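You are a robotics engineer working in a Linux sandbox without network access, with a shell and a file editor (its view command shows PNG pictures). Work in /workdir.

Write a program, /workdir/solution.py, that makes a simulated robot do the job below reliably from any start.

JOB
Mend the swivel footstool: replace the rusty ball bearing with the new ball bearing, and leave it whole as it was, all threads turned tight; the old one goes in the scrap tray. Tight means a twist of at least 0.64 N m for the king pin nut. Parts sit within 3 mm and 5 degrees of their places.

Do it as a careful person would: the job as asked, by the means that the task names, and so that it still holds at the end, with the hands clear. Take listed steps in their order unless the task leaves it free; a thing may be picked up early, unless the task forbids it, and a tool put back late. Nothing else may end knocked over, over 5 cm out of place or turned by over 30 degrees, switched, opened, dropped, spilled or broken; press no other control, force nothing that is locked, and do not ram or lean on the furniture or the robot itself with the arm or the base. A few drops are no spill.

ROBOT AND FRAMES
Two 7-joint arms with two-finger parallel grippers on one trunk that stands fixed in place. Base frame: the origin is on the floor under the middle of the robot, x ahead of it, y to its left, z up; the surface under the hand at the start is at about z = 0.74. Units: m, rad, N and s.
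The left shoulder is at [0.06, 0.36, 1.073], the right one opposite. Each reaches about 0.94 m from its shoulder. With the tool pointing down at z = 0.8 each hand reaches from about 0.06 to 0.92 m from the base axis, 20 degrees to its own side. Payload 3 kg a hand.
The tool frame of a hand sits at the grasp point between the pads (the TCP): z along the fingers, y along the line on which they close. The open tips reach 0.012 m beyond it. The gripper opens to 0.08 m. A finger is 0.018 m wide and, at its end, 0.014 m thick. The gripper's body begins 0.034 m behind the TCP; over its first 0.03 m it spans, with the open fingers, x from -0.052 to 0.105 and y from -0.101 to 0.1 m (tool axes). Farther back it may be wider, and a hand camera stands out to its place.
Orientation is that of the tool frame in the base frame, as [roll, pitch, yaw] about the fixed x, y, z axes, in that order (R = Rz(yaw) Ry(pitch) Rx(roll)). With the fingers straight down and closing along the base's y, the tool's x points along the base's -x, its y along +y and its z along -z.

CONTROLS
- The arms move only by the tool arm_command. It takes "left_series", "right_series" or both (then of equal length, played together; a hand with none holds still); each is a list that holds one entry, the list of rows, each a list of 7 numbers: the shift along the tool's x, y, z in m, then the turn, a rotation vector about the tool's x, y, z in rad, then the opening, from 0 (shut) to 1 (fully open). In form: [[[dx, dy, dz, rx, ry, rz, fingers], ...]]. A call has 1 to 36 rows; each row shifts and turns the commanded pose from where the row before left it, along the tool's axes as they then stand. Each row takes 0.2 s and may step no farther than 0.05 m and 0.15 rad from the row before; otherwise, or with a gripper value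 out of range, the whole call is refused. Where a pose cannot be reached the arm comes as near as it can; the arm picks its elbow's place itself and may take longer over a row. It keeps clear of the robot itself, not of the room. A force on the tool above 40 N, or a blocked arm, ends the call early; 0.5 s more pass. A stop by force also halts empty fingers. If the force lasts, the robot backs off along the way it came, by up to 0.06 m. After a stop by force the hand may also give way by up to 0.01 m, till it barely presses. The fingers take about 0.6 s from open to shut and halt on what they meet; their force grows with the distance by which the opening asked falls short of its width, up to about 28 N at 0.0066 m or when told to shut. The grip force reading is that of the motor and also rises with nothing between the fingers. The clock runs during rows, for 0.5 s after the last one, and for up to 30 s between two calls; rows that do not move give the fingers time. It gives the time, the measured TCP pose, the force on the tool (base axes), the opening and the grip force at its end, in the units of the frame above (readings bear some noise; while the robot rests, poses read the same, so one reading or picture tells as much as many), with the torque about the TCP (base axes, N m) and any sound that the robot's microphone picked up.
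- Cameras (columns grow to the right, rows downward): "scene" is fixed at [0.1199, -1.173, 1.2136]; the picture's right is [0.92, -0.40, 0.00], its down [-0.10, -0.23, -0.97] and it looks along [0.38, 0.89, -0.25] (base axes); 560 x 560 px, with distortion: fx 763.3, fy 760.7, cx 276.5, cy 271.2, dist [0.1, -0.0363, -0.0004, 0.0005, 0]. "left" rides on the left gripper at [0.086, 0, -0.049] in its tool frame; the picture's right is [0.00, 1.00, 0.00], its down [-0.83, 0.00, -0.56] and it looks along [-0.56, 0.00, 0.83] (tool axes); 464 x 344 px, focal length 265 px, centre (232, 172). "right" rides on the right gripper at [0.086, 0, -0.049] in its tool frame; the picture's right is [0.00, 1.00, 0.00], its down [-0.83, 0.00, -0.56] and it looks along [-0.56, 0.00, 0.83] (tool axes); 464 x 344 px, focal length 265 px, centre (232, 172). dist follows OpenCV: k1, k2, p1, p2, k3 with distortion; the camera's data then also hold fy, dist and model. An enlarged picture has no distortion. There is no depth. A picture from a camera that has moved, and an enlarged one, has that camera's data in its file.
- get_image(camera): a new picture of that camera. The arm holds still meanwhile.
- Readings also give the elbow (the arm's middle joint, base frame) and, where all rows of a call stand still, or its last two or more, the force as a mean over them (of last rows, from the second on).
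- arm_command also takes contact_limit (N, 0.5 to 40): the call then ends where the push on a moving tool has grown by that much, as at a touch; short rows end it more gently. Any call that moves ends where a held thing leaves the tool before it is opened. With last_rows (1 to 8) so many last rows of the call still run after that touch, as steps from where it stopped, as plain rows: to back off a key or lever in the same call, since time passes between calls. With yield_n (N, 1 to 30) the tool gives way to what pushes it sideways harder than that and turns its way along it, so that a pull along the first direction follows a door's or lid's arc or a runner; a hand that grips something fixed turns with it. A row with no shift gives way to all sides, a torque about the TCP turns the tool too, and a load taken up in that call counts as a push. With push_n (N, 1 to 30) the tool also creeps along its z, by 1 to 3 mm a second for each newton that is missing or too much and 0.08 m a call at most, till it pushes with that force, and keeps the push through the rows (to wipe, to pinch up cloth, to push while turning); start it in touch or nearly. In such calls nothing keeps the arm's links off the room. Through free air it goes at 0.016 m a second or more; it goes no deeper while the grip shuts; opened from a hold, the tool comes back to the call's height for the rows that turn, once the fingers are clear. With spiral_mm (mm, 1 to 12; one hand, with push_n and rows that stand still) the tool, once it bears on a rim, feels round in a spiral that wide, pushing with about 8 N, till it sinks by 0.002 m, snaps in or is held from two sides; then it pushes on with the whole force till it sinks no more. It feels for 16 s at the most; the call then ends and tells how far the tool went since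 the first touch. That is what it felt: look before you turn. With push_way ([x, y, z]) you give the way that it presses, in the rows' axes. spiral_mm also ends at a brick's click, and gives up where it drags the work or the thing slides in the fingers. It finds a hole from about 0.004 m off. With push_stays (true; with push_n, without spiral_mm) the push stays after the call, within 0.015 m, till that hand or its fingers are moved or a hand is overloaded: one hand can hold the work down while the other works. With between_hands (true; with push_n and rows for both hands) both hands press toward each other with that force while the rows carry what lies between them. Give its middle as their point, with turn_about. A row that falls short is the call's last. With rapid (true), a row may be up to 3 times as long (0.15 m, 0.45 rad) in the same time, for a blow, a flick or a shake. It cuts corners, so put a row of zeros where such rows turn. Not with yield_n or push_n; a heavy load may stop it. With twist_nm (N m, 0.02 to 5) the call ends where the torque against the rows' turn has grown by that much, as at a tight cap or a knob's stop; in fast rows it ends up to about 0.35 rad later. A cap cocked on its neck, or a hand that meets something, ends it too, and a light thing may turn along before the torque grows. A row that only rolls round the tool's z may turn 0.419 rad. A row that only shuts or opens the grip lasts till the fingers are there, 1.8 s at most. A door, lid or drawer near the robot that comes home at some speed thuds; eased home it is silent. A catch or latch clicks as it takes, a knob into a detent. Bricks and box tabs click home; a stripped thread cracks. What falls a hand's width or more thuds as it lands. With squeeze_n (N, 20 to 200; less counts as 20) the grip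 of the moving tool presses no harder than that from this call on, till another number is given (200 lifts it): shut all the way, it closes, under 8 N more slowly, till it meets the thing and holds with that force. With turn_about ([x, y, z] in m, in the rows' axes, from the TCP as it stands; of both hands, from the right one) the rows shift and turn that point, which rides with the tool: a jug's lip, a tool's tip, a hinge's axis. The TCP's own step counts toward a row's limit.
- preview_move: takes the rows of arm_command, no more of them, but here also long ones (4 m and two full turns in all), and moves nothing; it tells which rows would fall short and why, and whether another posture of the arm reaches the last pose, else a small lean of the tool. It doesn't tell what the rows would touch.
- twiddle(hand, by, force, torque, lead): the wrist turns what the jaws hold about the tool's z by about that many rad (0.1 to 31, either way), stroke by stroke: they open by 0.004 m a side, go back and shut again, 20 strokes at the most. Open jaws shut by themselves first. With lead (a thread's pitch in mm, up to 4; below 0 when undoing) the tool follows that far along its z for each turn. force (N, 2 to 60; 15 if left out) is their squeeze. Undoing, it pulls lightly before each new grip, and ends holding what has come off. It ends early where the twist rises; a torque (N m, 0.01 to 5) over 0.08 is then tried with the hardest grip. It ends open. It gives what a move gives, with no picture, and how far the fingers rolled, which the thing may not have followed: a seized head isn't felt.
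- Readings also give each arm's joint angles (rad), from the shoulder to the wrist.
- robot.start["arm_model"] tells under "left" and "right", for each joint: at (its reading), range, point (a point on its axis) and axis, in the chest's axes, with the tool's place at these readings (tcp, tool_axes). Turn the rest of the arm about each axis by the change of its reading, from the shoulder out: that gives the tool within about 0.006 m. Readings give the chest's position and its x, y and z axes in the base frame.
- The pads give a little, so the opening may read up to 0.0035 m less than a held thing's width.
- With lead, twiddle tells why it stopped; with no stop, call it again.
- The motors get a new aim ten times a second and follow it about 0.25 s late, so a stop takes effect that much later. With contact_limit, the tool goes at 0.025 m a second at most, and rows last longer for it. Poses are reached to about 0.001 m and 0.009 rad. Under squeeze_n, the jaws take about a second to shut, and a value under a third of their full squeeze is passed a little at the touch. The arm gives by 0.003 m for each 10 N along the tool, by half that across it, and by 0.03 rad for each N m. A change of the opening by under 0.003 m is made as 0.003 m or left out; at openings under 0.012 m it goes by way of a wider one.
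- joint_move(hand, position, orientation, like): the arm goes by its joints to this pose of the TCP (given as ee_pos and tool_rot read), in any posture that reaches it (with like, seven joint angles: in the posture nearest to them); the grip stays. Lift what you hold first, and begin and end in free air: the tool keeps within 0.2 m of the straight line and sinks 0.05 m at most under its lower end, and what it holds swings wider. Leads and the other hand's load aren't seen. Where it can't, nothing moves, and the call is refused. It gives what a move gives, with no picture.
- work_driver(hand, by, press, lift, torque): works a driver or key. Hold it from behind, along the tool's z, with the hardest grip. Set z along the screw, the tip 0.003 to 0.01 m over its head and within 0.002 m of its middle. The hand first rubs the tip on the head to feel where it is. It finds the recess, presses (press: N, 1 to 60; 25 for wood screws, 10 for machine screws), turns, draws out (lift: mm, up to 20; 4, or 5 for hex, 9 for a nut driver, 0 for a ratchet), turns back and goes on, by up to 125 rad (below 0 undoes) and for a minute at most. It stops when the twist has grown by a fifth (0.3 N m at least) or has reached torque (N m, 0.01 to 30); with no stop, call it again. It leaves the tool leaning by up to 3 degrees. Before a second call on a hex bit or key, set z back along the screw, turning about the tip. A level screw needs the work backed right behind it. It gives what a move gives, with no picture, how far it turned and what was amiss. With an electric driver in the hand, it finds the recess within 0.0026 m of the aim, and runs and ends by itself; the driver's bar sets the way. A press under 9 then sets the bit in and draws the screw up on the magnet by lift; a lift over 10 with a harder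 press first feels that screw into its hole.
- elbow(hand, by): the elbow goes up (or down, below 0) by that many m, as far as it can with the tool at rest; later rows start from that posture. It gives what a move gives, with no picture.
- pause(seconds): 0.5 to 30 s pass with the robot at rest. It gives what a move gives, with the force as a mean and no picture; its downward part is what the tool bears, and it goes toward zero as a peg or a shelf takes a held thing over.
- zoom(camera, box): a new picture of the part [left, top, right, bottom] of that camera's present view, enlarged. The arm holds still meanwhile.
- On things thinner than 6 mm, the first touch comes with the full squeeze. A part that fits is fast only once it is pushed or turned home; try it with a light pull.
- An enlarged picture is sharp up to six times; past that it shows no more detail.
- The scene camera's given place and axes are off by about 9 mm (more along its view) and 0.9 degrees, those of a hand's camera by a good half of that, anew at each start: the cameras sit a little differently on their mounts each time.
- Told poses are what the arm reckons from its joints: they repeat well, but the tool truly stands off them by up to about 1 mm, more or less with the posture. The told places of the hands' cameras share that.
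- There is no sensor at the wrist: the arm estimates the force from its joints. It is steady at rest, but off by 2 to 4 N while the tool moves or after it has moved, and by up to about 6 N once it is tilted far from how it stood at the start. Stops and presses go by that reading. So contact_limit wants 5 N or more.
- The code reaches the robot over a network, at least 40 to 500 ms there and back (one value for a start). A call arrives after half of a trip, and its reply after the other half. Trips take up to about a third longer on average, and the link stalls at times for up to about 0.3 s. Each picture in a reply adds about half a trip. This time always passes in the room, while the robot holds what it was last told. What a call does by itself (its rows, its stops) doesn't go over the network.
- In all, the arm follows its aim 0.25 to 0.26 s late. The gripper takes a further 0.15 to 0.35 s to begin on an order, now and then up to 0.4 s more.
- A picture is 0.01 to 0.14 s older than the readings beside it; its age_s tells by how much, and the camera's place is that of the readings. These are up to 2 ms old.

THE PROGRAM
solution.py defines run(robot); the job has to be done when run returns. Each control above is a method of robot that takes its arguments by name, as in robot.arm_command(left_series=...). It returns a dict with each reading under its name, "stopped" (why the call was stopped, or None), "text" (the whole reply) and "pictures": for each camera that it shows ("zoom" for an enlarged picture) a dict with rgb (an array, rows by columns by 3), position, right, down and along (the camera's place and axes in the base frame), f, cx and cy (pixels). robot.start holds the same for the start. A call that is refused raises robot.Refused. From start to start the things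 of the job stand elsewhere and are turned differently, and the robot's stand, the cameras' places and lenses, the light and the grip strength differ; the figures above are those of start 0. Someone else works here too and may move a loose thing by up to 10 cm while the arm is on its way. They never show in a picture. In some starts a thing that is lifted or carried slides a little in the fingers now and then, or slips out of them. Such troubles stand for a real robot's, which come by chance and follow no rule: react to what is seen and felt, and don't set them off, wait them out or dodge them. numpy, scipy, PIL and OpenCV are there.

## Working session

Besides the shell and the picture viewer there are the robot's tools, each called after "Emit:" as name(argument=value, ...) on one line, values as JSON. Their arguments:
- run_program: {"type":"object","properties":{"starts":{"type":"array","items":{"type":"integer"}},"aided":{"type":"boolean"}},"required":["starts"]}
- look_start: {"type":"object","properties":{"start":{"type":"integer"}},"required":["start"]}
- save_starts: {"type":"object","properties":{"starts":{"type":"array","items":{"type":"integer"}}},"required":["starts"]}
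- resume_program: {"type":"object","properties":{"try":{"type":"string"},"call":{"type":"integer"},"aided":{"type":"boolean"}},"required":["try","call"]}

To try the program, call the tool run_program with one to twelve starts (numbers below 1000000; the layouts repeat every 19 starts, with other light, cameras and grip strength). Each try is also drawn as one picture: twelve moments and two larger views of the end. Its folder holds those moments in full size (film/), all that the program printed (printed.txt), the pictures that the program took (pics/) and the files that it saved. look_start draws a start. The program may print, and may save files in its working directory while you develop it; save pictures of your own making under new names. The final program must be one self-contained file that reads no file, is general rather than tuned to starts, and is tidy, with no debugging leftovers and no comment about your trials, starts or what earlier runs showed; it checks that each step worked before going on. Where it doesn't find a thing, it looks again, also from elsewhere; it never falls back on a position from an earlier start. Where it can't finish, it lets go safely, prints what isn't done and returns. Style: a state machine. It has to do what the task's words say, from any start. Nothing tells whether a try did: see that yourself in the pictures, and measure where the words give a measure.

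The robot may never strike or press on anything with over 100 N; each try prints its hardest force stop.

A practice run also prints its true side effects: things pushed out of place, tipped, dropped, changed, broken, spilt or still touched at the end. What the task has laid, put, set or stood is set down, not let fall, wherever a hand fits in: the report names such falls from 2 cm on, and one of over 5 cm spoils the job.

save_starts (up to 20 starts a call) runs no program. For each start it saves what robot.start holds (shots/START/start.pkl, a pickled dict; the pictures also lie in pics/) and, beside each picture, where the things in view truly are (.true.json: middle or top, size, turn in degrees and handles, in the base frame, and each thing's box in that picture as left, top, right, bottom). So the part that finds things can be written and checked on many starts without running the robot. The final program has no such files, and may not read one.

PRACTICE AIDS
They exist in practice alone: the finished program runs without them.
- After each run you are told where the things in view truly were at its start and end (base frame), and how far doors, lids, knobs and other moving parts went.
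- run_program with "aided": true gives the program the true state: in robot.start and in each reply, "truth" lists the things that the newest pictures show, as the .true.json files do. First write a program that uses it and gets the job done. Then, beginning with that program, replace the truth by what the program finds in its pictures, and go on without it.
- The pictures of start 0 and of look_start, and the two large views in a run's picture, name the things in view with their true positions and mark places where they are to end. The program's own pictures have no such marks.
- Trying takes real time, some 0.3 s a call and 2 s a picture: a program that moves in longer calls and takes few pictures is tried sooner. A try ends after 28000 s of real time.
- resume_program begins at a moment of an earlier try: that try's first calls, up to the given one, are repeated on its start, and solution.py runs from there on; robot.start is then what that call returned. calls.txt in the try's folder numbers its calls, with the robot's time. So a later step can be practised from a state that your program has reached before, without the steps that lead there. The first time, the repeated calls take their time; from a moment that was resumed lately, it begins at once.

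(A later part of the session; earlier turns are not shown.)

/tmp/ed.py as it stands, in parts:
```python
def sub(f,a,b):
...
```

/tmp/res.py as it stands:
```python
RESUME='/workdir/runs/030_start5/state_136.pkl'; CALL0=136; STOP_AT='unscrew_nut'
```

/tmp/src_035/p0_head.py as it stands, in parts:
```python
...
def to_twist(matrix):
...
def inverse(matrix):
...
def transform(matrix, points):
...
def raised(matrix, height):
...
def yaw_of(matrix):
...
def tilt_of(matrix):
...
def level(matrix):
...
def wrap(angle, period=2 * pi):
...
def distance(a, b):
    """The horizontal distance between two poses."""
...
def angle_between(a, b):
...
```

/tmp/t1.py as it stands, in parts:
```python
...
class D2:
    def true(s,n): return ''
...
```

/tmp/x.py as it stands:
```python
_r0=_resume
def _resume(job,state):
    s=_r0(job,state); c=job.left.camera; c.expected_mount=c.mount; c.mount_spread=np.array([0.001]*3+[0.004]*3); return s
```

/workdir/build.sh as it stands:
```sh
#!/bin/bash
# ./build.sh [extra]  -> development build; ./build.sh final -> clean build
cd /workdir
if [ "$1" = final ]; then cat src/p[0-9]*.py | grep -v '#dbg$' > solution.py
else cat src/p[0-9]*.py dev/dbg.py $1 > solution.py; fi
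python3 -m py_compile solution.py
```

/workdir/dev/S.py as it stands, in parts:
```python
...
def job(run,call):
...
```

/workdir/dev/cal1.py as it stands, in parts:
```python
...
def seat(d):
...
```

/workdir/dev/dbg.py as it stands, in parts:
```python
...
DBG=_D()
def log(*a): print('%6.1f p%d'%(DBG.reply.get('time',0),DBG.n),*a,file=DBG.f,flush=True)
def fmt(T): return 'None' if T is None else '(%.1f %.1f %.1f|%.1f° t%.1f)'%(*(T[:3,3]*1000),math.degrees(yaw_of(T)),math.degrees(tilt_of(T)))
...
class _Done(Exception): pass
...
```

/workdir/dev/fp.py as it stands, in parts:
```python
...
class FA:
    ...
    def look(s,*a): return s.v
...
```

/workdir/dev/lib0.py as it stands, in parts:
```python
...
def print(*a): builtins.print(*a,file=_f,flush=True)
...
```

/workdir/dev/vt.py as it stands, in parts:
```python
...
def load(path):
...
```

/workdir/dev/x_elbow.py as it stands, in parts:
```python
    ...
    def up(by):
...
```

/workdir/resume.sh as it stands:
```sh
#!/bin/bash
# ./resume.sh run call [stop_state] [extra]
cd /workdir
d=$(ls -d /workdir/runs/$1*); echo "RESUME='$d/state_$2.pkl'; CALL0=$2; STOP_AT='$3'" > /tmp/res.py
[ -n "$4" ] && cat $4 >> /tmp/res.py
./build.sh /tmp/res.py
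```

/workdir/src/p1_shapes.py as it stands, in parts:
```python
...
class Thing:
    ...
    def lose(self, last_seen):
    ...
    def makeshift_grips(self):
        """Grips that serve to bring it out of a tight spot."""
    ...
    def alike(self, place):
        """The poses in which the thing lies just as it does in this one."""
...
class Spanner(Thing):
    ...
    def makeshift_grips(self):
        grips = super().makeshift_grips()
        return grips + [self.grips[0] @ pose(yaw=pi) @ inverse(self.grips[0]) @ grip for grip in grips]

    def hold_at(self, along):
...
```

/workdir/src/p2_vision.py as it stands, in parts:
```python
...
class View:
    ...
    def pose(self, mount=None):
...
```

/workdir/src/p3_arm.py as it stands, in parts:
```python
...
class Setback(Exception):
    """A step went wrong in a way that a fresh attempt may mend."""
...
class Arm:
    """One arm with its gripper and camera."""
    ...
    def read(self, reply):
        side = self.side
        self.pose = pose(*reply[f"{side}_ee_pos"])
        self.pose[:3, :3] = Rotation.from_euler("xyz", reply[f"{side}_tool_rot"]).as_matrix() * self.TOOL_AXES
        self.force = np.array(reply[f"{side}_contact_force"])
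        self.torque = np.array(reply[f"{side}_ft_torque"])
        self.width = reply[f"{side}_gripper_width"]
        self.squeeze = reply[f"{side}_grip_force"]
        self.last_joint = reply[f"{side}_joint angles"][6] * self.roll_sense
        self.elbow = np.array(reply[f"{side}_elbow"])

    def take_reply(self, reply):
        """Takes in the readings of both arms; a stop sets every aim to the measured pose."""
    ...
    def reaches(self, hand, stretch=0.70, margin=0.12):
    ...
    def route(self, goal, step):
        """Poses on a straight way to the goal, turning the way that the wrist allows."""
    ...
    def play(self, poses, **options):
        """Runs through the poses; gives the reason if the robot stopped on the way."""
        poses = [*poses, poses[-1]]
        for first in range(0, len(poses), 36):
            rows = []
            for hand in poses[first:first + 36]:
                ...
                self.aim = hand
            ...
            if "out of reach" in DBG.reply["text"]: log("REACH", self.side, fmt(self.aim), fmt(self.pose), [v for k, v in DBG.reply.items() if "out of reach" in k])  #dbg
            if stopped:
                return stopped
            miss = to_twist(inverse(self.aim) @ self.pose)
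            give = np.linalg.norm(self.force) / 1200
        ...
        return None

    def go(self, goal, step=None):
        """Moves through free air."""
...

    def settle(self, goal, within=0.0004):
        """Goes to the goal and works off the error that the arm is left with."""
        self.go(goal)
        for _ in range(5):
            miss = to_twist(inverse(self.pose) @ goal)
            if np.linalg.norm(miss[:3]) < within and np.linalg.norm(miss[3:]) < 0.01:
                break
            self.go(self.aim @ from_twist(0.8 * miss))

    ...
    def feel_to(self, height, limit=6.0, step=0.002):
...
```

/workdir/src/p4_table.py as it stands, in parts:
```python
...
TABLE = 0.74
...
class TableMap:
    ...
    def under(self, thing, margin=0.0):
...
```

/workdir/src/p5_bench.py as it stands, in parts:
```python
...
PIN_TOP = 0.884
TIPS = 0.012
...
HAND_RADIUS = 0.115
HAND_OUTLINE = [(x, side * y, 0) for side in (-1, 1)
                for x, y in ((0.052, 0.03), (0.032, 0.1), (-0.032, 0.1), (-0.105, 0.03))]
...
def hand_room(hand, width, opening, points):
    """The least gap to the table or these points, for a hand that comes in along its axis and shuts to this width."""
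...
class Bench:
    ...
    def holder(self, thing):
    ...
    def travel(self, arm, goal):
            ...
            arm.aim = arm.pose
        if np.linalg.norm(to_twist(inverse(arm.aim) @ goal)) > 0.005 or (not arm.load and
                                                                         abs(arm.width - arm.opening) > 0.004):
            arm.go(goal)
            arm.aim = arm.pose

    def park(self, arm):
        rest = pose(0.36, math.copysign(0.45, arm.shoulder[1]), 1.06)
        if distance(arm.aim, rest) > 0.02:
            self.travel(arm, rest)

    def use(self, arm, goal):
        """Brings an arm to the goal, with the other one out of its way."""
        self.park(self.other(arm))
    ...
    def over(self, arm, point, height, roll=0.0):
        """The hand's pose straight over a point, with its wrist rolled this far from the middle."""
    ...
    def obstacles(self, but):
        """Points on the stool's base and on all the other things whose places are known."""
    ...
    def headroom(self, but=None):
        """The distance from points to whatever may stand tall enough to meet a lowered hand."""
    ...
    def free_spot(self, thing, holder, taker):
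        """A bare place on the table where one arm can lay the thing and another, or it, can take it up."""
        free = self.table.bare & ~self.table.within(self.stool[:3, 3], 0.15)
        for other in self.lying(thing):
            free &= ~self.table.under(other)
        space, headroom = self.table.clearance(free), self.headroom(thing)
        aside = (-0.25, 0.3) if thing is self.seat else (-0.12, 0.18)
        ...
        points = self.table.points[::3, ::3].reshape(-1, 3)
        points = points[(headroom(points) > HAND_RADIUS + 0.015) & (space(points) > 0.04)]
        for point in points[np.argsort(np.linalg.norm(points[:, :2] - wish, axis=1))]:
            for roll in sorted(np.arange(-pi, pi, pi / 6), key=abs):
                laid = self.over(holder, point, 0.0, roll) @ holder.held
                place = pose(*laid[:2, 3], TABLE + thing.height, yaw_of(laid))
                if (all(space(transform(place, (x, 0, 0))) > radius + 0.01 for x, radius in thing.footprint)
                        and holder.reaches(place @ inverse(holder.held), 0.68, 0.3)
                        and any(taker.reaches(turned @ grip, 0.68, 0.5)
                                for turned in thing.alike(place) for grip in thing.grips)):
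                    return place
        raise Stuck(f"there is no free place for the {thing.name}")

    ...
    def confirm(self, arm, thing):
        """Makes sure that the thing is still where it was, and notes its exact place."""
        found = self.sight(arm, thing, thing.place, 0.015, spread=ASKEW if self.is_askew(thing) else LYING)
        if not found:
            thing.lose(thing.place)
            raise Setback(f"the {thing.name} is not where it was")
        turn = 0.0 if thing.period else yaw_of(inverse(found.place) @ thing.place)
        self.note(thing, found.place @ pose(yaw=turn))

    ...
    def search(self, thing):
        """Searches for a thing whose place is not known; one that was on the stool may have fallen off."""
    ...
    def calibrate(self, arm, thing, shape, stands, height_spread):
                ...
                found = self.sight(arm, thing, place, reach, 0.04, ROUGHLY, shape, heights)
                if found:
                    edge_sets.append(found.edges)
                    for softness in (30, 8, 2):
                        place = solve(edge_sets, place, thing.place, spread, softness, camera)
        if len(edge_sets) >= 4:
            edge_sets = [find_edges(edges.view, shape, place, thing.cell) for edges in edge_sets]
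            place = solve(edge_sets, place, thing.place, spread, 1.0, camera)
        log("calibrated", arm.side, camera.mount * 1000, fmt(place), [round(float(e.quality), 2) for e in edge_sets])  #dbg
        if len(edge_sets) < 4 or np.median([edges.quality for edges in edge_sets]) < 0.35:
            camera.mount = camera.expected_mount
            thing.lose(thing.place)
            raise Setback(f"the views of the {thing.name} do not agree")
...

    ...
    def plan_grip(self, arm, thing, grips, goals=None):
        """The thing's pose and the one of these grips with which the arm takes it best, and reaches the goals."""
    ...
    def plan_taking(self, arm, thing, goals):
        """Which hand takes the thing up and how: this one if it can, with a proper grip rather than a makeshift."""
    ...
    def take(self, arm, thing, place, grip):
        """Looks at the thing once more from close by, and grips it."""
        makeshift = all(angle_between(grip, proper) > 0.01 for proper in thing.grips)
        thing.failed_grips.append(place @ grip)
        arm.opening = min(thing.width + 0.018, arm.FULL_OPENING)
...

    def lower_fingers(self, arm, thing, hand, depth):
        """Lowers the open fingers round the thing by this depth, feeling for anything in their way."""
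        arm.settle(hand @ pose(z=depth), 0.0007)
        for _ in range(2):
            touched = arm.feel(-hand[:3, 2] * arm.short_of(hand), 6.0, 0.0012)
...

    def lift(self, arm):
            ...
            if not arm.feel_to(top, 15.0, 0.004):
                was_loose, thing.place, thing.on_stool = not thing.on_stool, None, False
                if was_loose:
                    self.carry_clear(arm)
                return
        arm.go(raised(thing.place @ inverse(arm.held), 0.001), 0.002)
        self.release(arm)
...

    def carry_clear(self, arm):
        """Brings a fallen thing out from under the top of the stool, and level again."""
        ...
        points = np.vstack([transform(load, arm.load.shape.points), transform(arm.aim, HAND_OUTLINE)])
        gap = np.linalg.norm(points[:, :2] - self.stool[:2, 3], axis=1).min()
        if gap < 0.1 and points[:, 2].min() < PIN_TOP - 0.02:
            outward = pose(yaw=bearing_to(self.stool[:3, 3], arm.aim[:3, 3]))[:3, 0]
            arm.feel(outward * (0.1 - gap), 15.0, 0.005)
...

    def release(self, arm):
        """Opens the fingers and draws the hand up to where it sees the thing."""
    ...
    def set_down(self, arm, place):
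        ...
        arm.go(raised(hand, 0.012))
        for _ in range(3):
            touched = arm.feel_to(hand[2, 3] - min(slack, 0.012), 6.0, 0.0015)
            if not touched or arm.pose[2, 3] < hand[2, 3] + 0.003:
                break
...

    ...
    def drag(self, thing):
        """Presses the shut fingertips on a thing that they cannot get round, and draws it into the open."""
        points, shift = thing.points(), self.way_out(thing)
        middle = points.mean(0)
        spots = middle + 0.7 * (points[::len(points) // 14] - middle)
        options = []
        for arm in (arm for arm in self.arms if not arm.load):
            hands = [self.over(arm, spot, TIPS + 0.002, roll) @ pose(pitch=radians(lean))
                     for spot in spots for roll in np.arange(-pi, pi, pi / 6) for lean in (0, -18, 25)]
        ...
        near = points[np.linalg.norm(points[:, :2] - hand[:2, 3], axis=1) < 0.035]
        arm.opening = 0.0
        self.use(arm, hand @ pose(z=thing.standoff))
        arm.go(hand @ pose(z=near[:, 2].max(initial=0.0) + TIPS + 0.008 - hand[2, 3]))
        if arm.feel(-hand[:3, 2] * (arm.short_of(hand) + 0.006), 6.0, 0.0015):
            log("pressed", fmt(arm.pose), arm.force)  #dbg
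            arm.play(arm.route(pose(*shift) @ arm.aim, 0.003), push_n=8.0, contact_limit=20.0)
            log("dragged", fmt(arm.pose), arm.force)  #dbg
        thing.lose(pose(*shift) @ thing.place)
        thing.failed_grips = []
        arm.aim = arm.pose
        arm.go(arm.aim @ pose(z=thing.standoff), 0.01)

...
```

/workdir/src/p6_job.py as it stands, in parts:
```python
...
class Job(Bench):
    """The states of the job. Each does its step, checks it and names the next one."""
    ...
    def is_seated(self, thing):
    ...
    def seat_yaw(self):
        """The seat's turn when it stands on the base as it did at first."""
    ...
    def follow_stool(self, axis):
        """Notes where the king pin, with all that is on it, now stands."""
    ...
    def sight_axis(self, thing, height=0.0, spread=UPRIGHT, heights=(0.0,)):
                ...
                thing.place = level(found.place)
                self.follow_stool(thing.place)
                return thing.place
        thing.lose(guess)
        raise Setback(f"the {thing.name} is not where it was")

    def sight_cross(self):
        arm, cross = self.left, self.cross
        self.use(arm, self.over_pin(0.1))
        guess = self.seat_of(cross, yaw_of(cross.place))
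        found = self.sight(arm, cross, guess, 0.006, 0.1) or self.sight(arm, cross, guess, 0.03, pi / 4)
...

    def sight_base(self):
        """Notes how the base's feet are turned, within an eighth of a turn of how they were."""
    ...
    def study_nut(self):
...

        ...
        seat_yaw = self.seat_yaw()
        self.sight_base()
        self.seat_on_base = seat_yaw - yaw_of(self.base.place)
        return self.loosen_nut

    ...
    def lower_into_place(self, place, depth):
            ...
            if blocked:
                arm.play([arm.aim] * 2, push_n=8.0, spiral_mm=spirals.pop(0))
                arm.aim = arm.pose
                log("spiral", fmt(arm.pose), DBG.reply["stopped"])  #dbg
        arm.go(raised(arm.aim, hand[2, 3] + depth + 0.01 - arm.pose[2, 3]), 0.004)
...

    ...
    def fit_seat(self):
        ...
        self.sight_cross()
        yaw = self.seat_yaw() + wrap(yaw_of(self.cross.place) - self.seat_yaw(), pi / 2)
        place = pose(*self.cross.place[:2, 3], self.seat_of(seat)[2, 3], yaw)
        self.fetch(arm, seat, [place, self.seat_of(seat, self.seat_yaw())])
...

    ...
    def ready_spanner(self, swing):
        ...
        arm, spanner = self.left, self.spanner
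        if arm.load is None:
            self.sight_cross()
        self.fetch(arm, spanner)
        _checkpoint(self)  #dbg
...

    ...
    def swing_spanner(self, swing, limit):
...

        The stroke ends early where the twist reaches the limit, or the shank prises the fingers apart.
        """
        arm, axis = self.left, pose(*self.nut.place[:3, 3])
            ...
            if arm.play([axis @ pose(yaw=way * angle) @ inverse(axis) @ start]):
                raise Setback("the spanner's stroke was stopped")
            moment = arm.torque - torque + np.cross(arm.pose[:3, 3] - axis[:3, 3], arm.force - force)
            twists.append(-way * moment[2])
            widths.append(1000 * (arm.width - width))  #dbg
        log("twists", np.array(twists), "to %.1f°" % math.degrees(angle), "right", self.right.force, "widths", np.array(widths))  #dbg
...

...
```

```bash
cd /workdir && cp -r src /tmp/src_036 && cat dev/ed.py dev/x_elbow.py && python3 - <<'E'
exec(open('dev/ed.py').read())
# free spot
sub(5,'''        """A bare place on the table where one arm can lay the thing and another, or it, can take it up."""
''','''        """A bare place on the table where one arm can lay the thing and another, or it, can take it up.

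        A place with ample room and easy reach is preferred to one that merely serves.
        """
''')
sub(5,'''        points = points[(headroom(points) > HAND_RADIUS + 0.015) & (space(points) > 0.04)]
        for point in points[np.argsort(np.linalg.norm(points[:, :2] - wish, axis=1))]:
            for roll in sorted(np.arange(-pi, pi, pi / 6), key=abs):
                laid = self.over(holder, point, 0.0, roll) @ holder.held
                place = pose(*laid[:2, 3], TABLE + thing.height, yaw_of(laid))
                if (all(space(transform(place, (x, 0, 0))) > radius + 0.01 for x, radius in thing.footprint)
                        and holder.reaches(place @ inverse(holder.held), 0.68, 0.3)
                        and any(taker.reaches(turned @ grip, 0.68, 0.5)
                                for turned in thing.alike(place) for grip in thing.grips)):
                    return place
''','''        points = points[space(points) > 0.04]
        points = points[np.argsort(np.linalg.norm(points[:, :2] - wish, axis=1))]

        def serves(arm, hand, stretch):
            return arm.reaches(hand, stretch, 0.4) and headroom(transform(hand, HAND_OUTLINE)).min() > 0.02

        for room, gap, stretch in ((0.09, 0.01, 0.68), (0.06, 0.0, 0.695)):
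            for point, roll in product(points[headroom(points) > room], sorted(np.arange(-pi, pi, pi / 6), key=abs)):
                laid = self.over(holder, point, 0.0, roll) @ holder.held
                place = pose(*laid[:2, 3], TABLE + thing.height, yaw_of(laid))
                if (all(space(transform(place, (x, 0, 0))) > radius + gap for x, radius in thing.footprint)
                        and serves(holder, place @ inverse(holder.held), stretch)
                        and any(serves(taker, turned @ grip, stretch)
                                for turned in thing.alike(place) for grip in thing.grips)):
                    return place
''')
sub(5,'''                was_loose, thing.place, thing.on_stool = not thing.on_stool, None, False
                if was_loose:
                    self.carry_clear(arm)
                return
''','''                was_loose, place = not thing.on_stool, self.table.under(thing)
                thing.place, thing.on_stool = None, False
                if was_loose:
                    self.table.bare |= place & self.table.low
                    self.carry_clear(arm)
                return
''')
# press
sub(6,'''        for _ in range(3):
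            lack = wanted - arm.force
''','''        for share in (0.7, 0.8, 1.0):
            lack = share * (wanted - arm.force)
''')
# stroke end
sub(3,'''        self.elbow = np.array(reply[f"{side}_elbow"])
''','''        self.elbow = np.array(reply[f"{side}_elbow"])
        self.hindered = any("out of reach" in name for name in reply)
''')
sub(6,'''        The stroke ends early where the twist reaches the limit, or the shank prises the fingers apart.
''','''        The stroke ends early where the twist reaches the limit, the shank prises the fingers apart, or the arm
        can go no farther.
''')
sub(6,'''                raise Setback("the spanner's stroke was stopped")
''','''                raise Setback("the spanner's stroke was stopped")
            if arm.hindered:
                break
''')
# seat on cross
sub(6,'''        yaw = self.seat_yaw() + wrap(yaw_of(self.cross.place) - self.seat_yaw(), pi / 2)
        place =''','''        yaw = yaw_of(self.cross.home) + wrap(yaw_of(self.cross.place) - yaw_of(self.cross.home), pi / 2)
        place =''')
# cross
sub(6,'''    def sight_cross(self):
        arm, cross = self.left, self.cross
''','''    def sight_cross(self):
        """Notes how the cross, which swivels freely, stands on the stool; tells whether it was seen."""
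        arm, cross = self.left, self.cross
''')
sub(6,'''        if not found:
            cross.lose(guess)
            raise Setback("the cross is not where it was")
        cross.place = level(found.place)
''','''        if found:
            cross.place = level(found.place)
            if distance(cross.place, self.stool) > 0.003:
                self.follow_stool(cross.place)
        return bool(found)

    def confirm_cross(self):
        if not self.sight_cross():
            self.cross.lose(self.cross.place)
            raise Setback("the cross is not where it was")
''')
sub(6,'''        self.sight_base()
        self.sight_cross()
''','''        self.sight_base()
        self.confirm_cross()
''')
sub(6,'''        if arm.load is None:
            self.sight_cross()
''','''        if arm.load is None:
            self.confirm_cross()
''')
sub(6,'''                    self.follow_stool(thing.place)
        return self.tidy
''','''                    self.follow_stool(thing.place)
        if self.is_seated(self.cross) and not self.seat.on_stool and not self.left.load:
            self.sight_cross()
        return self.tidy
''')
E
grep -n "out of reach" -r runs/036_start46/*.txt | head -3 | cut -c1-200; python3 - <<'E'
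import pickle
s=pickle.load(open('/workdir/runs/036_start46/start.pkl','rb')); print(list(s))
E
```

```text
def sub(f,a,b):
    f='/workdir/src/'+{'0':'p0_head.py','1':'p1_shapes.py','2':'p2_vision.py','3':'p3_arm.py','4':'p4_table.py','5':'p5_bench.py','6':'p6_job.py'}[str(f)]
    s=open(f).read(); assert s.count(a)==1,(f,s.count(a),a); open(f,'w').write(s.replace(a,b))

def run(robot):
    robot=_Proxy(robot)
    job=Job(robot); a=job.left
    def aside():
        r=DBG.reply; e=np.array(r['left_elbow']); w=a.pose[:3,3]+0.207*a.pose[:3,2]
        b=bearing_to(a.shoulder,w); d=e-a.shoulder
        return 'aside %.3f elbow %s joints %s'%(-d[0]*math.sin(b)+d[1]*math.cos(b),e,np.array(r['left_joint angles']))
    def mv(x,y,z,yaw,pitch=0):
        try: job.travel(a,pose(x,y,z,radians(yaw),radians(pitch)))
        except Setback as e: log('SETBACK',e)
        log('at',fmt(a.pose),'roll %.0f'%math.degrees(a.roll(a.pose)),aside())
    def up(by):
        r=robot.elbow(hand='left',by=by); a.take_reply(r); log('ELBOW',by,fmt(a.pose),aside(),r['text'][:200].replace('\n',' '))
    job.seat.on_stool=True
    job.park(job.right)
    mv(0.58,0.17,0.97,0)
    mv(0.37,0.02,0.80,-138)
    mv(0.58,0.17,0.97,0)
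    mv(0.52,-0.01,0.80,63)
    mv(0.58,0.17,0.97,0)
    up(0.3)
    mv(0.37,0.02,0.80,-220)
    mv(0.58,0.17,0.97,0)
    up(0.3)
    mv(0.42,0.1,0.80,70)
    up(0.3)
    mv(0.42,0.1,0.80,-30)
    mv(0.45,0.3,1.0,0)
    up(0.3)
    mv(0.36,0.45,1.06,0)
    mv(0.72,0.25,0.97,100)
    mv(0.72,0.25,0.97,110)
    mv(0.72,0.25,0.97,120)
    mv(0.72,0.25,0.97,125)
    mv(0.72,0.25,0.97,0)
    up(0.3)
    mv(0.80,0.25,0.97,100)
    mv(0.80,0.25,0.97,110)
    mv(0.80,0.25,0.97,116)
    mv(0.80,0.25,0.97,122)
    mv(0.80,0.25,0.97,0)
    up(0.3)
['stopped', 'text', 'time', 'left_ee_pos', 'left_tool_rot', 'left_contact_force', 'left_ft_torque', 'left_gripper_width', 'left_grip_force', 'left_joint angles', 'left_elbow', 'right_ee_pos', 'right_tool_rot', 'right_contact_force', 'right_ft_torque', 'right_gripper_width', 'right_grip_force', 'right_joint angles', 'right_elbow', 'chest position', 'chest axes', 'truth', 'pictures', 'arm_model']
```

```bash
cd /workdir && python3 - <<'E'
exec(open('dev/ed.py').read())
sub(3,'''            if stopped:
                return stopped
            miss''','''            if stopped or "push_n" in options:
                self.aim = self.pose
                return stopped
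            miss''')
sub(6,'''                arm.play([arm.aim] * 2, push_n=8.0, spiral_mm=spirals.pop(0))
                arm.aim = arm.pose
''','''                arm.play([arm.aim] * 2, push_n=8.0, spiral_mm=spirals.pop(0))
''')
E
grep -E "STATE" runs/036_start58/log.txt | head -12; grep "closed on" runs/036_start58/log.txt | head -3
cat > dev/x_ends.py <<'E'

def _x(self):
    sp=self.spanner
    def tr(a,name):
        a.look(); log('TRUTH',DBG.true(name),fmt(a.pose),a.width)
    for along in (-0.15,-0.04):
        a=self.right
        grip=pose(along,-0.0023,0.007,pi)
        plan=self.plan_grip(a,sp,[grip,grip@pose(yaw=pi)])
        self.take(a,sp,*plan)
        h=a.aim
        a.go(raised(h,0.02),0.004); tr(a,'spanner')
        a.go(raised(h,0.1),0.02); tr(a,'spanner')
        a.play([a.aim]*25); tr(a,'spanner')
        a.go(pose(-0.1)@a.aim); a.go(pose(0.1)@a.aim); tr(a,'spanner')
        a.go(raised(h,0.06)); a.feel_to(h[2,3],15.0,0.004); tr(a,'spanner')
        p=sp.place; self.release(a); sp.place=p; self.confirm(a,sp)
    for t in (sp,self.new,self.seat):
        try:
            self.drag(t); self.search(t)
        except Setback as e: log('SETBACK',e)
    raise _Done()
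Job.loosen_nut=_x; _x.__name__='loosen_nut'
E
./resume.sh 036_start58 $(grep "STATE loosen_nut" runs/036_start58/log.txt | head -1 | awk '{print $6}') "" dev/x_ends.py; tail -3 /tmp/res.py; head -1 /tmp/res.py
```

```text
   0.0 p0 STATE survey call 4 real 4 rss 91
  37.9 p16 STATE study_spanner call 35 real 63 rss 105
  64.1 p22 STATE study_seat call 48 real 85 rss 112
  89.5 p29 STATE lift_seat call 64 real 112 rss 114
 122.2 p32 STATE study_nut call 81 real 174 rss 114
 160.0 p41 STATE loosen_nut call 106 real 237 rss 115
 216.1 p46 STATE loosen_nut call 136 real 328 rss 115
 298.7 p51 STATE unscrew_nut call 189 real 510 rss 115
 379.6 p55 STATE unscrew_nut call 217 real 640 rss 115
 461.7 p57 STATE unscrew_nut call 230 real 877 rss 115
 546.0 p60 STATE strip_pin call 244 real 1054 rss 115
 579.5 p63 STATE strip_pin call 265 real 1097 rss 115
 101.6 p30 closed on seat 0.03 25.8 (0.4 0.6 9.9|0.3° t0.3) [ 1.1 -0.2  1.4]
 177.4 p43 closed on spanner 0.0175 25.8 (-81.8 -3.1 -8.1|-179.6° t0.1) [-0.2  0.6  1.3]
 213.4 p46 closed on spanner 0.0172 26.0 (-82.4 -2.6 -7.3|-179.7° t0.1) [ 1.2 -1.3 -0.4]
        except Setback as e: log('SETBACK',e)
    raise _Done()
Job.loosen_nut=_x; _x.__name__='loosen_nut'
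RESUME='/workdir/runs/036_start58/state_106.pkl'; CALL0=106; STOP_AT=''
```

Emit:
resume_program(try="036_start58", call=106, aided=true)

```text
start 58: the program ran to its end; ended at 323 s after 89 calls; force stops 0; side effects: none; picture: runs/037_start58/film.png
truly, at the start (base frame, m): footstool base middle [0.572, 0.247, 0.812], turned 5.0 degrees; new ball bearing middle [0.743, 0.01, 0.745], turned -92.0 degrees; seat cross middle [0.572, 0.247, 0.871], turned 5.0 degrees; round wooden seat middle [0.572, 0.247, 0.886], turned 5.0 degrees; king pin nut middle [0.572, 0.247, 0.88], turned 5.0 degrees; swivel scrap top [0.715, -0.127, 0.744], turned -86.0 degrees; spanner middle [0.587, -0.032, 0.745], turned -85.0 degrees
truly, at the end (base frame, m): footstool base middle [0.572, 0.247, 0.812], turned 5.0 degrees; new ball bearing middle [0.722, 0.086, 0.745], turned -93.0 degrees; bearing ring middle [0.573, 0.247, 0.862], turned -7.0 degrees; seat cross middle [0.573, 0.246, 0.871], turned -40.0 degrees; round wooden seat middle [0.385, 0.546, 0.763], turned 30.0 degrees; king pin nut middle [0.572, 0.247, 0.88], turned 5.0 degrees; rusty ball bearing middle [0.573, 0.247, 0.853], turned 0.0 degrees; swivel scrap top [0.715, -0.127, 0.744], turned -86.0 degrees
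```

```bash
cd /workdir && cut -c1-220 runs/037_start58/log.txt
```

```text
   0.0 p0 STATE loosen_nut call 110 real 182 rss 91
 171.5 p1 other way spanner 0.82 against 0.81
 171.5 p1 sight right spanner (594.1 -120.8 744.8|-85.8° t0.6) q0.81 off [-0.9  2.4 -1.6] TRUE(587 -32 745 -85.0° tilt 1)
 177.7 p1 lowered False 0.6 tips 2.1
 179.4 p1 closed on spanner 0.016 26.0 (-149.7 -2.4 -8.1|-180.0° t0.1) [-0.4 -0.2  0.3]
 181.7 p2 TRUTH TRUE(586 -33 765 -85.0° tilt 1) (580.4 28.4 773.8|94.2° t0.1) 0.016
 183.7 p3 TRUTH TRUE(586 -33 845 -85.0° tilt 1) (580.5 28.2 853.7|94.2° t0.1) 0.016
 190.0 p4 TRUTH TRUE(586 -33 845 -85.0° tilt 1) (580.5 28.3 853.5|94.2° t0.1) 0.016
 193.7 p5 TRUTH TRUE(586 -33 845 -85.0° tilt 1) (580.9 28.0 853.7|94.2° t0.1) 0.016
 199.3 p6 TRUTH TRUE(587 -32 745 -85.0° tilt 1) (580.7 28.8 753.3|94.2° t0.1) 0.016
 204.2 p7 other way spanner 0.82 against 0.79
 204.2 p7 sight right spanner (594.4 -120.6 744.9|-85.6° t0.5) q0.79 off [ 0.3  0.2 -1.5] TRUE(586 -32 745 -85.0° tilt 1)
 208.8 p8 other way spanner 0.66 against 0.93
 208.8 p8 sight right spanner (594.9 -123.7 746.3|-85.3° t0.5) q0.93 off [ 0.5 -3.1 -0.1] TRUE(586 -32 745 -85.0° tilt 1)
 215.0 p8 lowered False -0.7 tips 0.8
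 216.7 p8 closed on spanner 0.0211 26.3 (-39.9 -2.4 -6.5|-179.9° t0.2) [-1.4  0.4  0.4]
 218.8 p9 TRUTH TRUE(587 -33 757 -85.0° tilt 6) (589.7 -84.6 772.8|94.7° t0.2) 0.0211
 220.9 p10 TRUTH TRUE(588 -46 808 -84.0° tilt 36) (589.2 -85.1 852.7|94.7° t0.2) 0.0207
 227.1 p11 TRUTH TRUE(588 -46 808 -84.0° tilt 36) (589.2 -84.8 852.5|94.7° t0.2) 0.0207
 230.8 p12 TRUTH TRUE(587 -47 808 -84.0° tilt 36) (589.6 -85.1 852.6|94.6° t0.2) 0.0203
 236.4 p13 TRUTH TRUE(586 -35 745 -84.0° tilt 1) (588.9 -83.9 754.1|94.7° t0.2) 0.0203
 241.2 p14 other way spanner 0.65 against 0.93
 241.2 p14 sight right spanner (595.9 -126.0 746.4|-84.6° t0.6) q0.93 off [ 1.1 -2.3  0. ] TRUE(586 -35 745 -84.0° tilt 1)
 241.2 p14 drag spanner (595.9 -126.0 746.4|-84.6° t0.0) left (581.4 -60.1 759.0|-38.9° t0.0) [-80.   0.  -0.]
 256.1 p14 pressed (581.4 -60.3 759.4|-38.7° t0.1) [ 0.6  0.3 -0.2]
 262.4 p14 dragged (502.6 -62.1 759.3|-38.7° t0.2) [3.3 1.  7.6]
 274.7 p15 candidate spanner (516.6 -126.9 748.2|-85.5° t0.2) q0.84
 274.7 p16 other way spanner 0.64 against 0.88
 274.7 p16 sight right spanner (516.0 -126.9 748.8|-85.4° t0.5) q0.88 off [-0.6 -0.   0.6] TRUE(509 -37 745 -85.0° tilt 1)
 274.7 p16 drag new bearing (735.6 14.6 749.0|-0.0° t0.0) left (718.8 9.7 762.1|2.0° t0.0) [-20.71  77.27  -0.  ]
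 290.4 p16 pressed (719.4 9.6 762.2|2.1° t0.1) [ 0.9 -0.8  0.2]
 296.7 p16 dragged (698.6 86.2 761.9|2.0° t0.4) [ 1.8 -2.8  7.8]
 303.8 p17 candidate new bearing (724.0 85.0 746.5|0.0° t0.8) q0.78
 303.8 p18 sight left new bearing (722.6 85.4 750.0|0.0° t0.2) q0.99 off [-1.4  0.4  3.5] TRUE(722 86 745 -93.0° tilt 0)
 303.8 p18 tint new bearing 0.33 -1.01
 303.8 p18 drag seat (385.4 546.3 786.0|29.9° t0.0) left (390.7 583.0 799.7|34.0° t0.0) [ -0. -80.  -0.]
 321.8 p19 candidate seat (386.0 546.7 786.3|29.9° t0.3) q1.00
 321.8 p20 other way seat 0.90 against 1.00
 321.8 p20 sight left seat (385.9 546.6 786.5|29.9° t0.2) q1.00 off [-0.1 -0.   0.3] TRUE(385 546 763 30.0° tilt 0)
 321.8 p20 END real 399
```

```bash
cd /workdir && python3 - <<'E'
exec(open('dev/ed.py').read())
sub(1,'''        grips = super().makeshift_grips()
        return grips + [self.grips[0] @ pose(yaw=pi) @ inverse(self.grips[0]) @ grip for grip in grips]
''','''        """Adds grips the other way round, and grips nearer to the ring."""
        grips = super().makeshift_grips()
        grips += [self.grips[0] @ pose(yaw=pi) @ inverse(self.grips[0]) @ grip for grip in grips]
        return [pose(along - grip[0, 3]) @ grip for along in (-0.085, -0.12, -0.152) for grip in grips]
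''')
sub(5,'''        if np.linalg.norm(to_twist(inverse(arm.aim) @ goal)) > 0.005 or (not arm.load and
                                                                         abs(arm.width - arm.opening) > 0.004):
            arm.go(goal)
            arm.aim = arm.pose
''','''        if np.linalg.norm(to_twist(inverse(arm.aim) @ goal)) > 0.005 or (not arm.load and
                                                                         abs(arm.width - arm.opening) > 0.004):
            self.approach(arm, goal)
            arm.aim = arm.pose

    def approach(self, arm, goal):
        """Goes straight to the goal; low down beside the stool, it goes slowly and stops at a touch."""
        if self.stool is None or goal[2, 3] > PIN_TOP - 0.02 or not 0.02 < distance(goal, self.stool) < 0.21:
            arm.go(goal)
        elif arm.play(arm.route(goal, 0.005), contact_limit=12.0):
            raise Setback(f"the {arm.side} hand met something on its way down")
''')
sub(5,'''        arm.settle(hand @ pose(z=depth), 0.0007)
''','''        self.approach(arm, hand @ pose(z=depth))
        arm.trim(hand @ pose(z=depth), 0.0007)
''')
sub(3,'''    def settle(self, goal, within=0.0004):
        """Goes to the goal and works off the error that the arm is left with."""
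        self.go(goal)
        for _ in range(5):
''','''    def settle(self, goal, within=0.0004):
        self.go(goal)
        self.trim(goal, within)

    def trim(self, goal, within):
        """Works off the error that the arm is left with at its goal."""
        for _ in range(5):
''')
sub(5,'''        makeshift = all(angle_between(grip, proper) > 0.01 for proper in thing.grips)
''','''        makeshift = not any(np.allclose(grip, proper) for proper in thing.grips)
''')
sub(5,'''        gap = np.linalg.norm(points[:, :2] - self.stool[:2, 3], axis=1).min()
        if gap < 0.1 and points[:, 2].min() < PIN_TOP - 0.02:
''','''        gap = np.linalg.norm(points[points[:, 2] < PIN_TOP - 0.015, :2] - self.stool[:2, 3], axis=1).min(initial=1.0)
        if gap < 0.1:
''')
sub(5,'''        middle = points.mean(0)
        spots = middle + 0.7 * (points[::len(points) // 14] - middle)
''','''        middle = points.mean(0)
        radii = np.linalg.norm(points - middle, axis=1)
        rim = points[radii > 0.5 * radii.max()]
        spots = middle + 0.7 * (rim[::len(rim) // 12] - middle)
''')
sub(5,'''        arm.opening = 0.0
        self.use(arm, hand @ pose(z=thing.standoff))
        arm.go(hand @ pose(z=near[:, 2].max(initial=0.0) + TIPS + 0.008 - hand[2, 3]))
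''','''        thing.failed_grips.append(hand)
        arm.opening = 0.0
        self.use(arm, hand @ pose(z=thing.standoff))
        thing.lose(thing.place)
        self.approach(arm, hand @ pose(z=near[:, 2].max(initial=hand[2, 3] - TIPS) + TIPS + 0.008 - hand[2, 3]))
''')
sub(5,'''            log("dragged", fmt(arm.pose), arm.force)  #dbg
        thing.lose(pose(*shift) @ thing.place)
        thing.failed_grips = []
        arm.aim = arm.pose
''','''            log("dragged", fmt(arm.pose), arm.force)  #dbg
            thing.last_seen, thing.failed_grips = pose(*shift) @ thing.last_seen, []
''')
E
./build.sh; python3 - <<'E'
import sys,time; sys.path.insert(0,'/workdir/dev')
import S,numpy as np,math
M=S.M
def fmt(T): return '(%.0f %.0f %.0f|%.0f° t%.0f)'%(*(T[:3,3]*1000),math.degrees(M.yaw_of(T)),math.degrees(M.tilt_of(T)))
for call,dy in ((458,0),(497,25)):
    j=S.job('036_start54',call); j.cross.place=j.cross.place@M.pose(yaw=math.radians(dy))
    t=time.time(); p=j.plan_taking(j.left,j.spanner,None); print(fmt(j.spanner.place),fmt(j.cross.place),p and (p[0].side,fmt(p[1]@p[2]),fmt(p[2])),time.time()-t)
j=S.job('036_start50',260); t=time.time(); print(fmt(j.free_spot(j.rusty,j.left,j.right)),time.time()-t)
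E
```

```text
(656 302 896|-140° t47) (633 317 876|-40° t0) None 0.0460200309753418
(696 261 753|-127° t0) (633 317 876|-15° t0) ('left', '(785 384 760|-127° t0)', '(-152 -2 7|-0° t0)') 0.06373906135559082
(430 -220 749|-57° t0) 0.06549239158630371
```

```bash
cd /workdir && python3 - <<'E'
import sys,time; sys.path.insert(0,'/workdir/dev')
import S,numpy as np,math
M=S.M
def fmt(T): return '(%.0f %.0f %.0f|%.0f° t%.0f)'%(*(T[:3,3]*1000),math.degrees(M.yaw_of(T)),math.degrees(M.tilt_of(T)))
j=S.job('036_start54',458); sp=j.spanner; arm=j.left; obs=j.obstacles(sp)
print(np.round(sp.place,2))
for g in sp.makeshift_grips():
    hand=sp.place@g; above=hand@M.pose(z=sp.standoff)
    way=[hand]+[M.raised(above,r) for r in np.arange(0.0,max(0.01,0.99-above[2,3]),0.03)]
    print(fmt(g),fmt(hand),'str %.3f %.3f roll %.0f'%(arm.stretch(hand),arm.stretch(way[-1]),math.degrees(arm.roll(hand))),'room',np.round([1000*M.hand_room(s,sp.width,sp.width+0.018,obs) for s in [M.raised(hand,0.03),*way]]))
E
```

```text
[[-0.56  0.67  0.49  0.66]
 [-0.41 -0.73  0.54  0.3 ]
 [ 0.72  0.11  0.68  0.9 ]
 [ 0.    0.    0.    1.  ]]
(-85 -2 7|180° t0) (706 342 839|40° t47) str 0.681 0.755 roll 41 room [ -7.  -9.  65.  86. 106.]
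(-85 -2 7|180° t10) (706 342 839|40° t37) str 0.651 0.710 roll 42 room [ -6. -11.  63.  87.]
(-85 -2 7|180° t18) (706 342 839|41° t29) str 0.626 0.675 roll 42 room [ -6. -12.  62.  88.]
(-85 -2 7|180° t15) (706 342 839|39° t62) str 0.725 0.811 roll 40 room [ -8.  -3.  71.  85.  99. 113.]
(-85 -2 7|180° t30) (706 342 839|37° t77) str 0.764 0.852 roll 39 room [ -6.   5.  65.  86.  93. 100. 107.]
(-85 -2 7|-0° t0) (706 342 839|-140° t47) str 0.681 0.755 roll -139 room [ -7.  -9.  65.  86. 106.]
(-85 -2 7|-0° t10) (706 342 839|-141° t57) str 0.711 0.792 roll -139 room [ -8.  -5.  69.  85. 102.]
(-85 -2 7|-0° t18) (706 342 839|-142° t65) str 0.733 0.820 roll -140 room [ -8.  -2.  63.  85.  98. 111.]
(-85 -2 7|-0° t15) (706 342 839|-139° t32) str 0.635 0.688 roll -138 room [ -6. -12.  62.  88.]
(-85 -2 7|-0° t30) (706 342 839|-139° t18) str 0.589 0.620 roll -137 room [ -6. -12.  62.  90.]
(-120 -2 7|180° t0) (726 356 814|40° t47) str 0.705 0.778 roll 40 room [ 12.  -6.  65.  86. 106. 127.]
(-120 -2 7|180° t10) (726 356 814|40° t37) str 0.674 0.733 roll 41 room [  7.  -9.  57.  81. 105.]
(-120 -2 7|180° t18) (726 356 814|41° t29) str 0.648 0.697 roll 41 room [  3. -11.  51.  77. 103.]
(-120 -2 7|180° t15) (726 356 814|39° t62) str 0.750 0.833 roll 39 room [ 16.   6.  80.  94. 108. 122.]
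(-120 -2 7|180° t30) (726 356 814|37° t77) str 0.790 0.876 roll 38 room [ 18.   4.  52.  82.  94. 117. 124.]
(-120 -2 7|-0° t0) (726 356 814|-140° t47) str 0.705 0.778 roll -140 room [ 12.  -3.  65.  86. 106. 127.]
(-120 -2 7|-0° t10) (726 356 814|-141° t57) str 0.736 0.815 roll -141 room [ 15.  -2.  64.  91. 108. 124.]
(-120 -2 7|-0° t18) (726 356 814|-142° t65) str 0.759 0.844 roll -141 room [ 16. -13.  38.  68.  98. 121. 134.]
(-120 -2 7|-0° t15) (726 356 814|-139° t32) str 0.658 0.711 roll -139 room [  5.  -9.  53.  79. 104.]
(-120 -2 7|-0° t30) (726 356 814|-139° t18) str 0.612 0.642 roll -138 room [ -1. -13.  44.  73. 102.]
(-152 -2 7|180° t0) (744 369 790|40° t47) str 0.728 0.796 roll 39 room [ 12.  -6.  71.  86. 106. 127.]
(-152 -2 7|180° t10) (744 369 790|40° t37) str 0.696 0.754 roll 40 room [  2. -10.  59.  75.  99. 123.]
(-152 -2 7|180° t18) (744 369 790|41° t29) str 0.670 0.718 roll 40 room [ -3. -12.  52.  67.  94. 120.]
(-152 -2 7|180° t15) (744 369 790|39° t62) str 0.774 0.854 roll 38 room [ 23.   3.  71. 101. 117. 131. 145.]
(-152 -2 7|180° t30) (744 369 790|37° t77) str 0.815 0.897 roll 37 room [ 26.   1.  29.  59.  89. 114. 125. 147.]
(-152 -2 7|-0° t0) (744 369 790|-140° t47) str 0.728 0.796 roll -141 room [ 12.  -9.  71.  86. 106. 127.]
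(-152 -2 7|-0° t10) (744 369 790|-141° t57) str 0.759 0.837 roll -142 room [  5. -25.  41.  71. 101. 130. 146.]
(-152 -2 7|-0° t18) (744 369 790|-142° t65) str 0.783 0.864 roll -142 room [ -6. -36.  15.  45.  75. 105. 135.]
(-152 -2 7|-0° t15) (744 369 790|-139° t32) str 0.679 0.732 roll -140 room [  1.   1.  55.  70.  96. 121.]
(-152 -2 7|-0° t30) (744 369 790|-139° t18) str 0.633 0.657 roll -139 room [-5. -4. 38. 57. 86.]
```

```bash
cd /workdir && cat > dev/x_drop.py <<'E'

import random as _rd
MOST_VISITS=40
_play=Arm.play
_drops=Counter()
def _dplay(self,poses,**o):
    job=DBG.job
    if not hasattr(DBG,'rng'): DBG.rng=_rd.Random(SEED+int(1e4*sum(job.robot.start['left_ee_pos']))+int(1e4*job.robot.start['right_ee_pos'][1]))
    t=self.load
    if t is not None and job.stool is not None and self.opening==0 and t.name in DROP and not (t.on_stool and t.place is not None) and self.pose[2,3]>0.80:
        p,most,near=DROP[t.name]
        k=DBG.rng.randrange(len(poses))
        if _drops[t.name]<most and sum(_drops.values())<TOTAL and distance(poses[k],job.stool)<near and DBG.rng.random()<p:
            _drops[t.name]+=1
            if k:
                s=_play(self,poses[:k],**o)
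                if s: return s
            log('INDUCED DROP',t.name,fmt(self.pose),fmt(self.pose@self.held),'stool',fmt(job.stool))
            self.robot.arm_command(**{self.side+'_series':[[[0]*6+[min(1,(self.width+0.008)/0.08)]]*7]})
            _play(self,[self.aim]*4)
            return _play(self,poses[k:],**o)
    return _play(self,poses,**o)
Arm.play=_dplay
E
(echo "SEED=1; TOTAL=4; DROP={'spanner':(0.09,4,0.16)}; STOP_AT='unscrew_nut'"; cat dev/x_drop.py) > /tmp/x.py; ./build.sh /tmp/x.py
```

```text
(no output)
```

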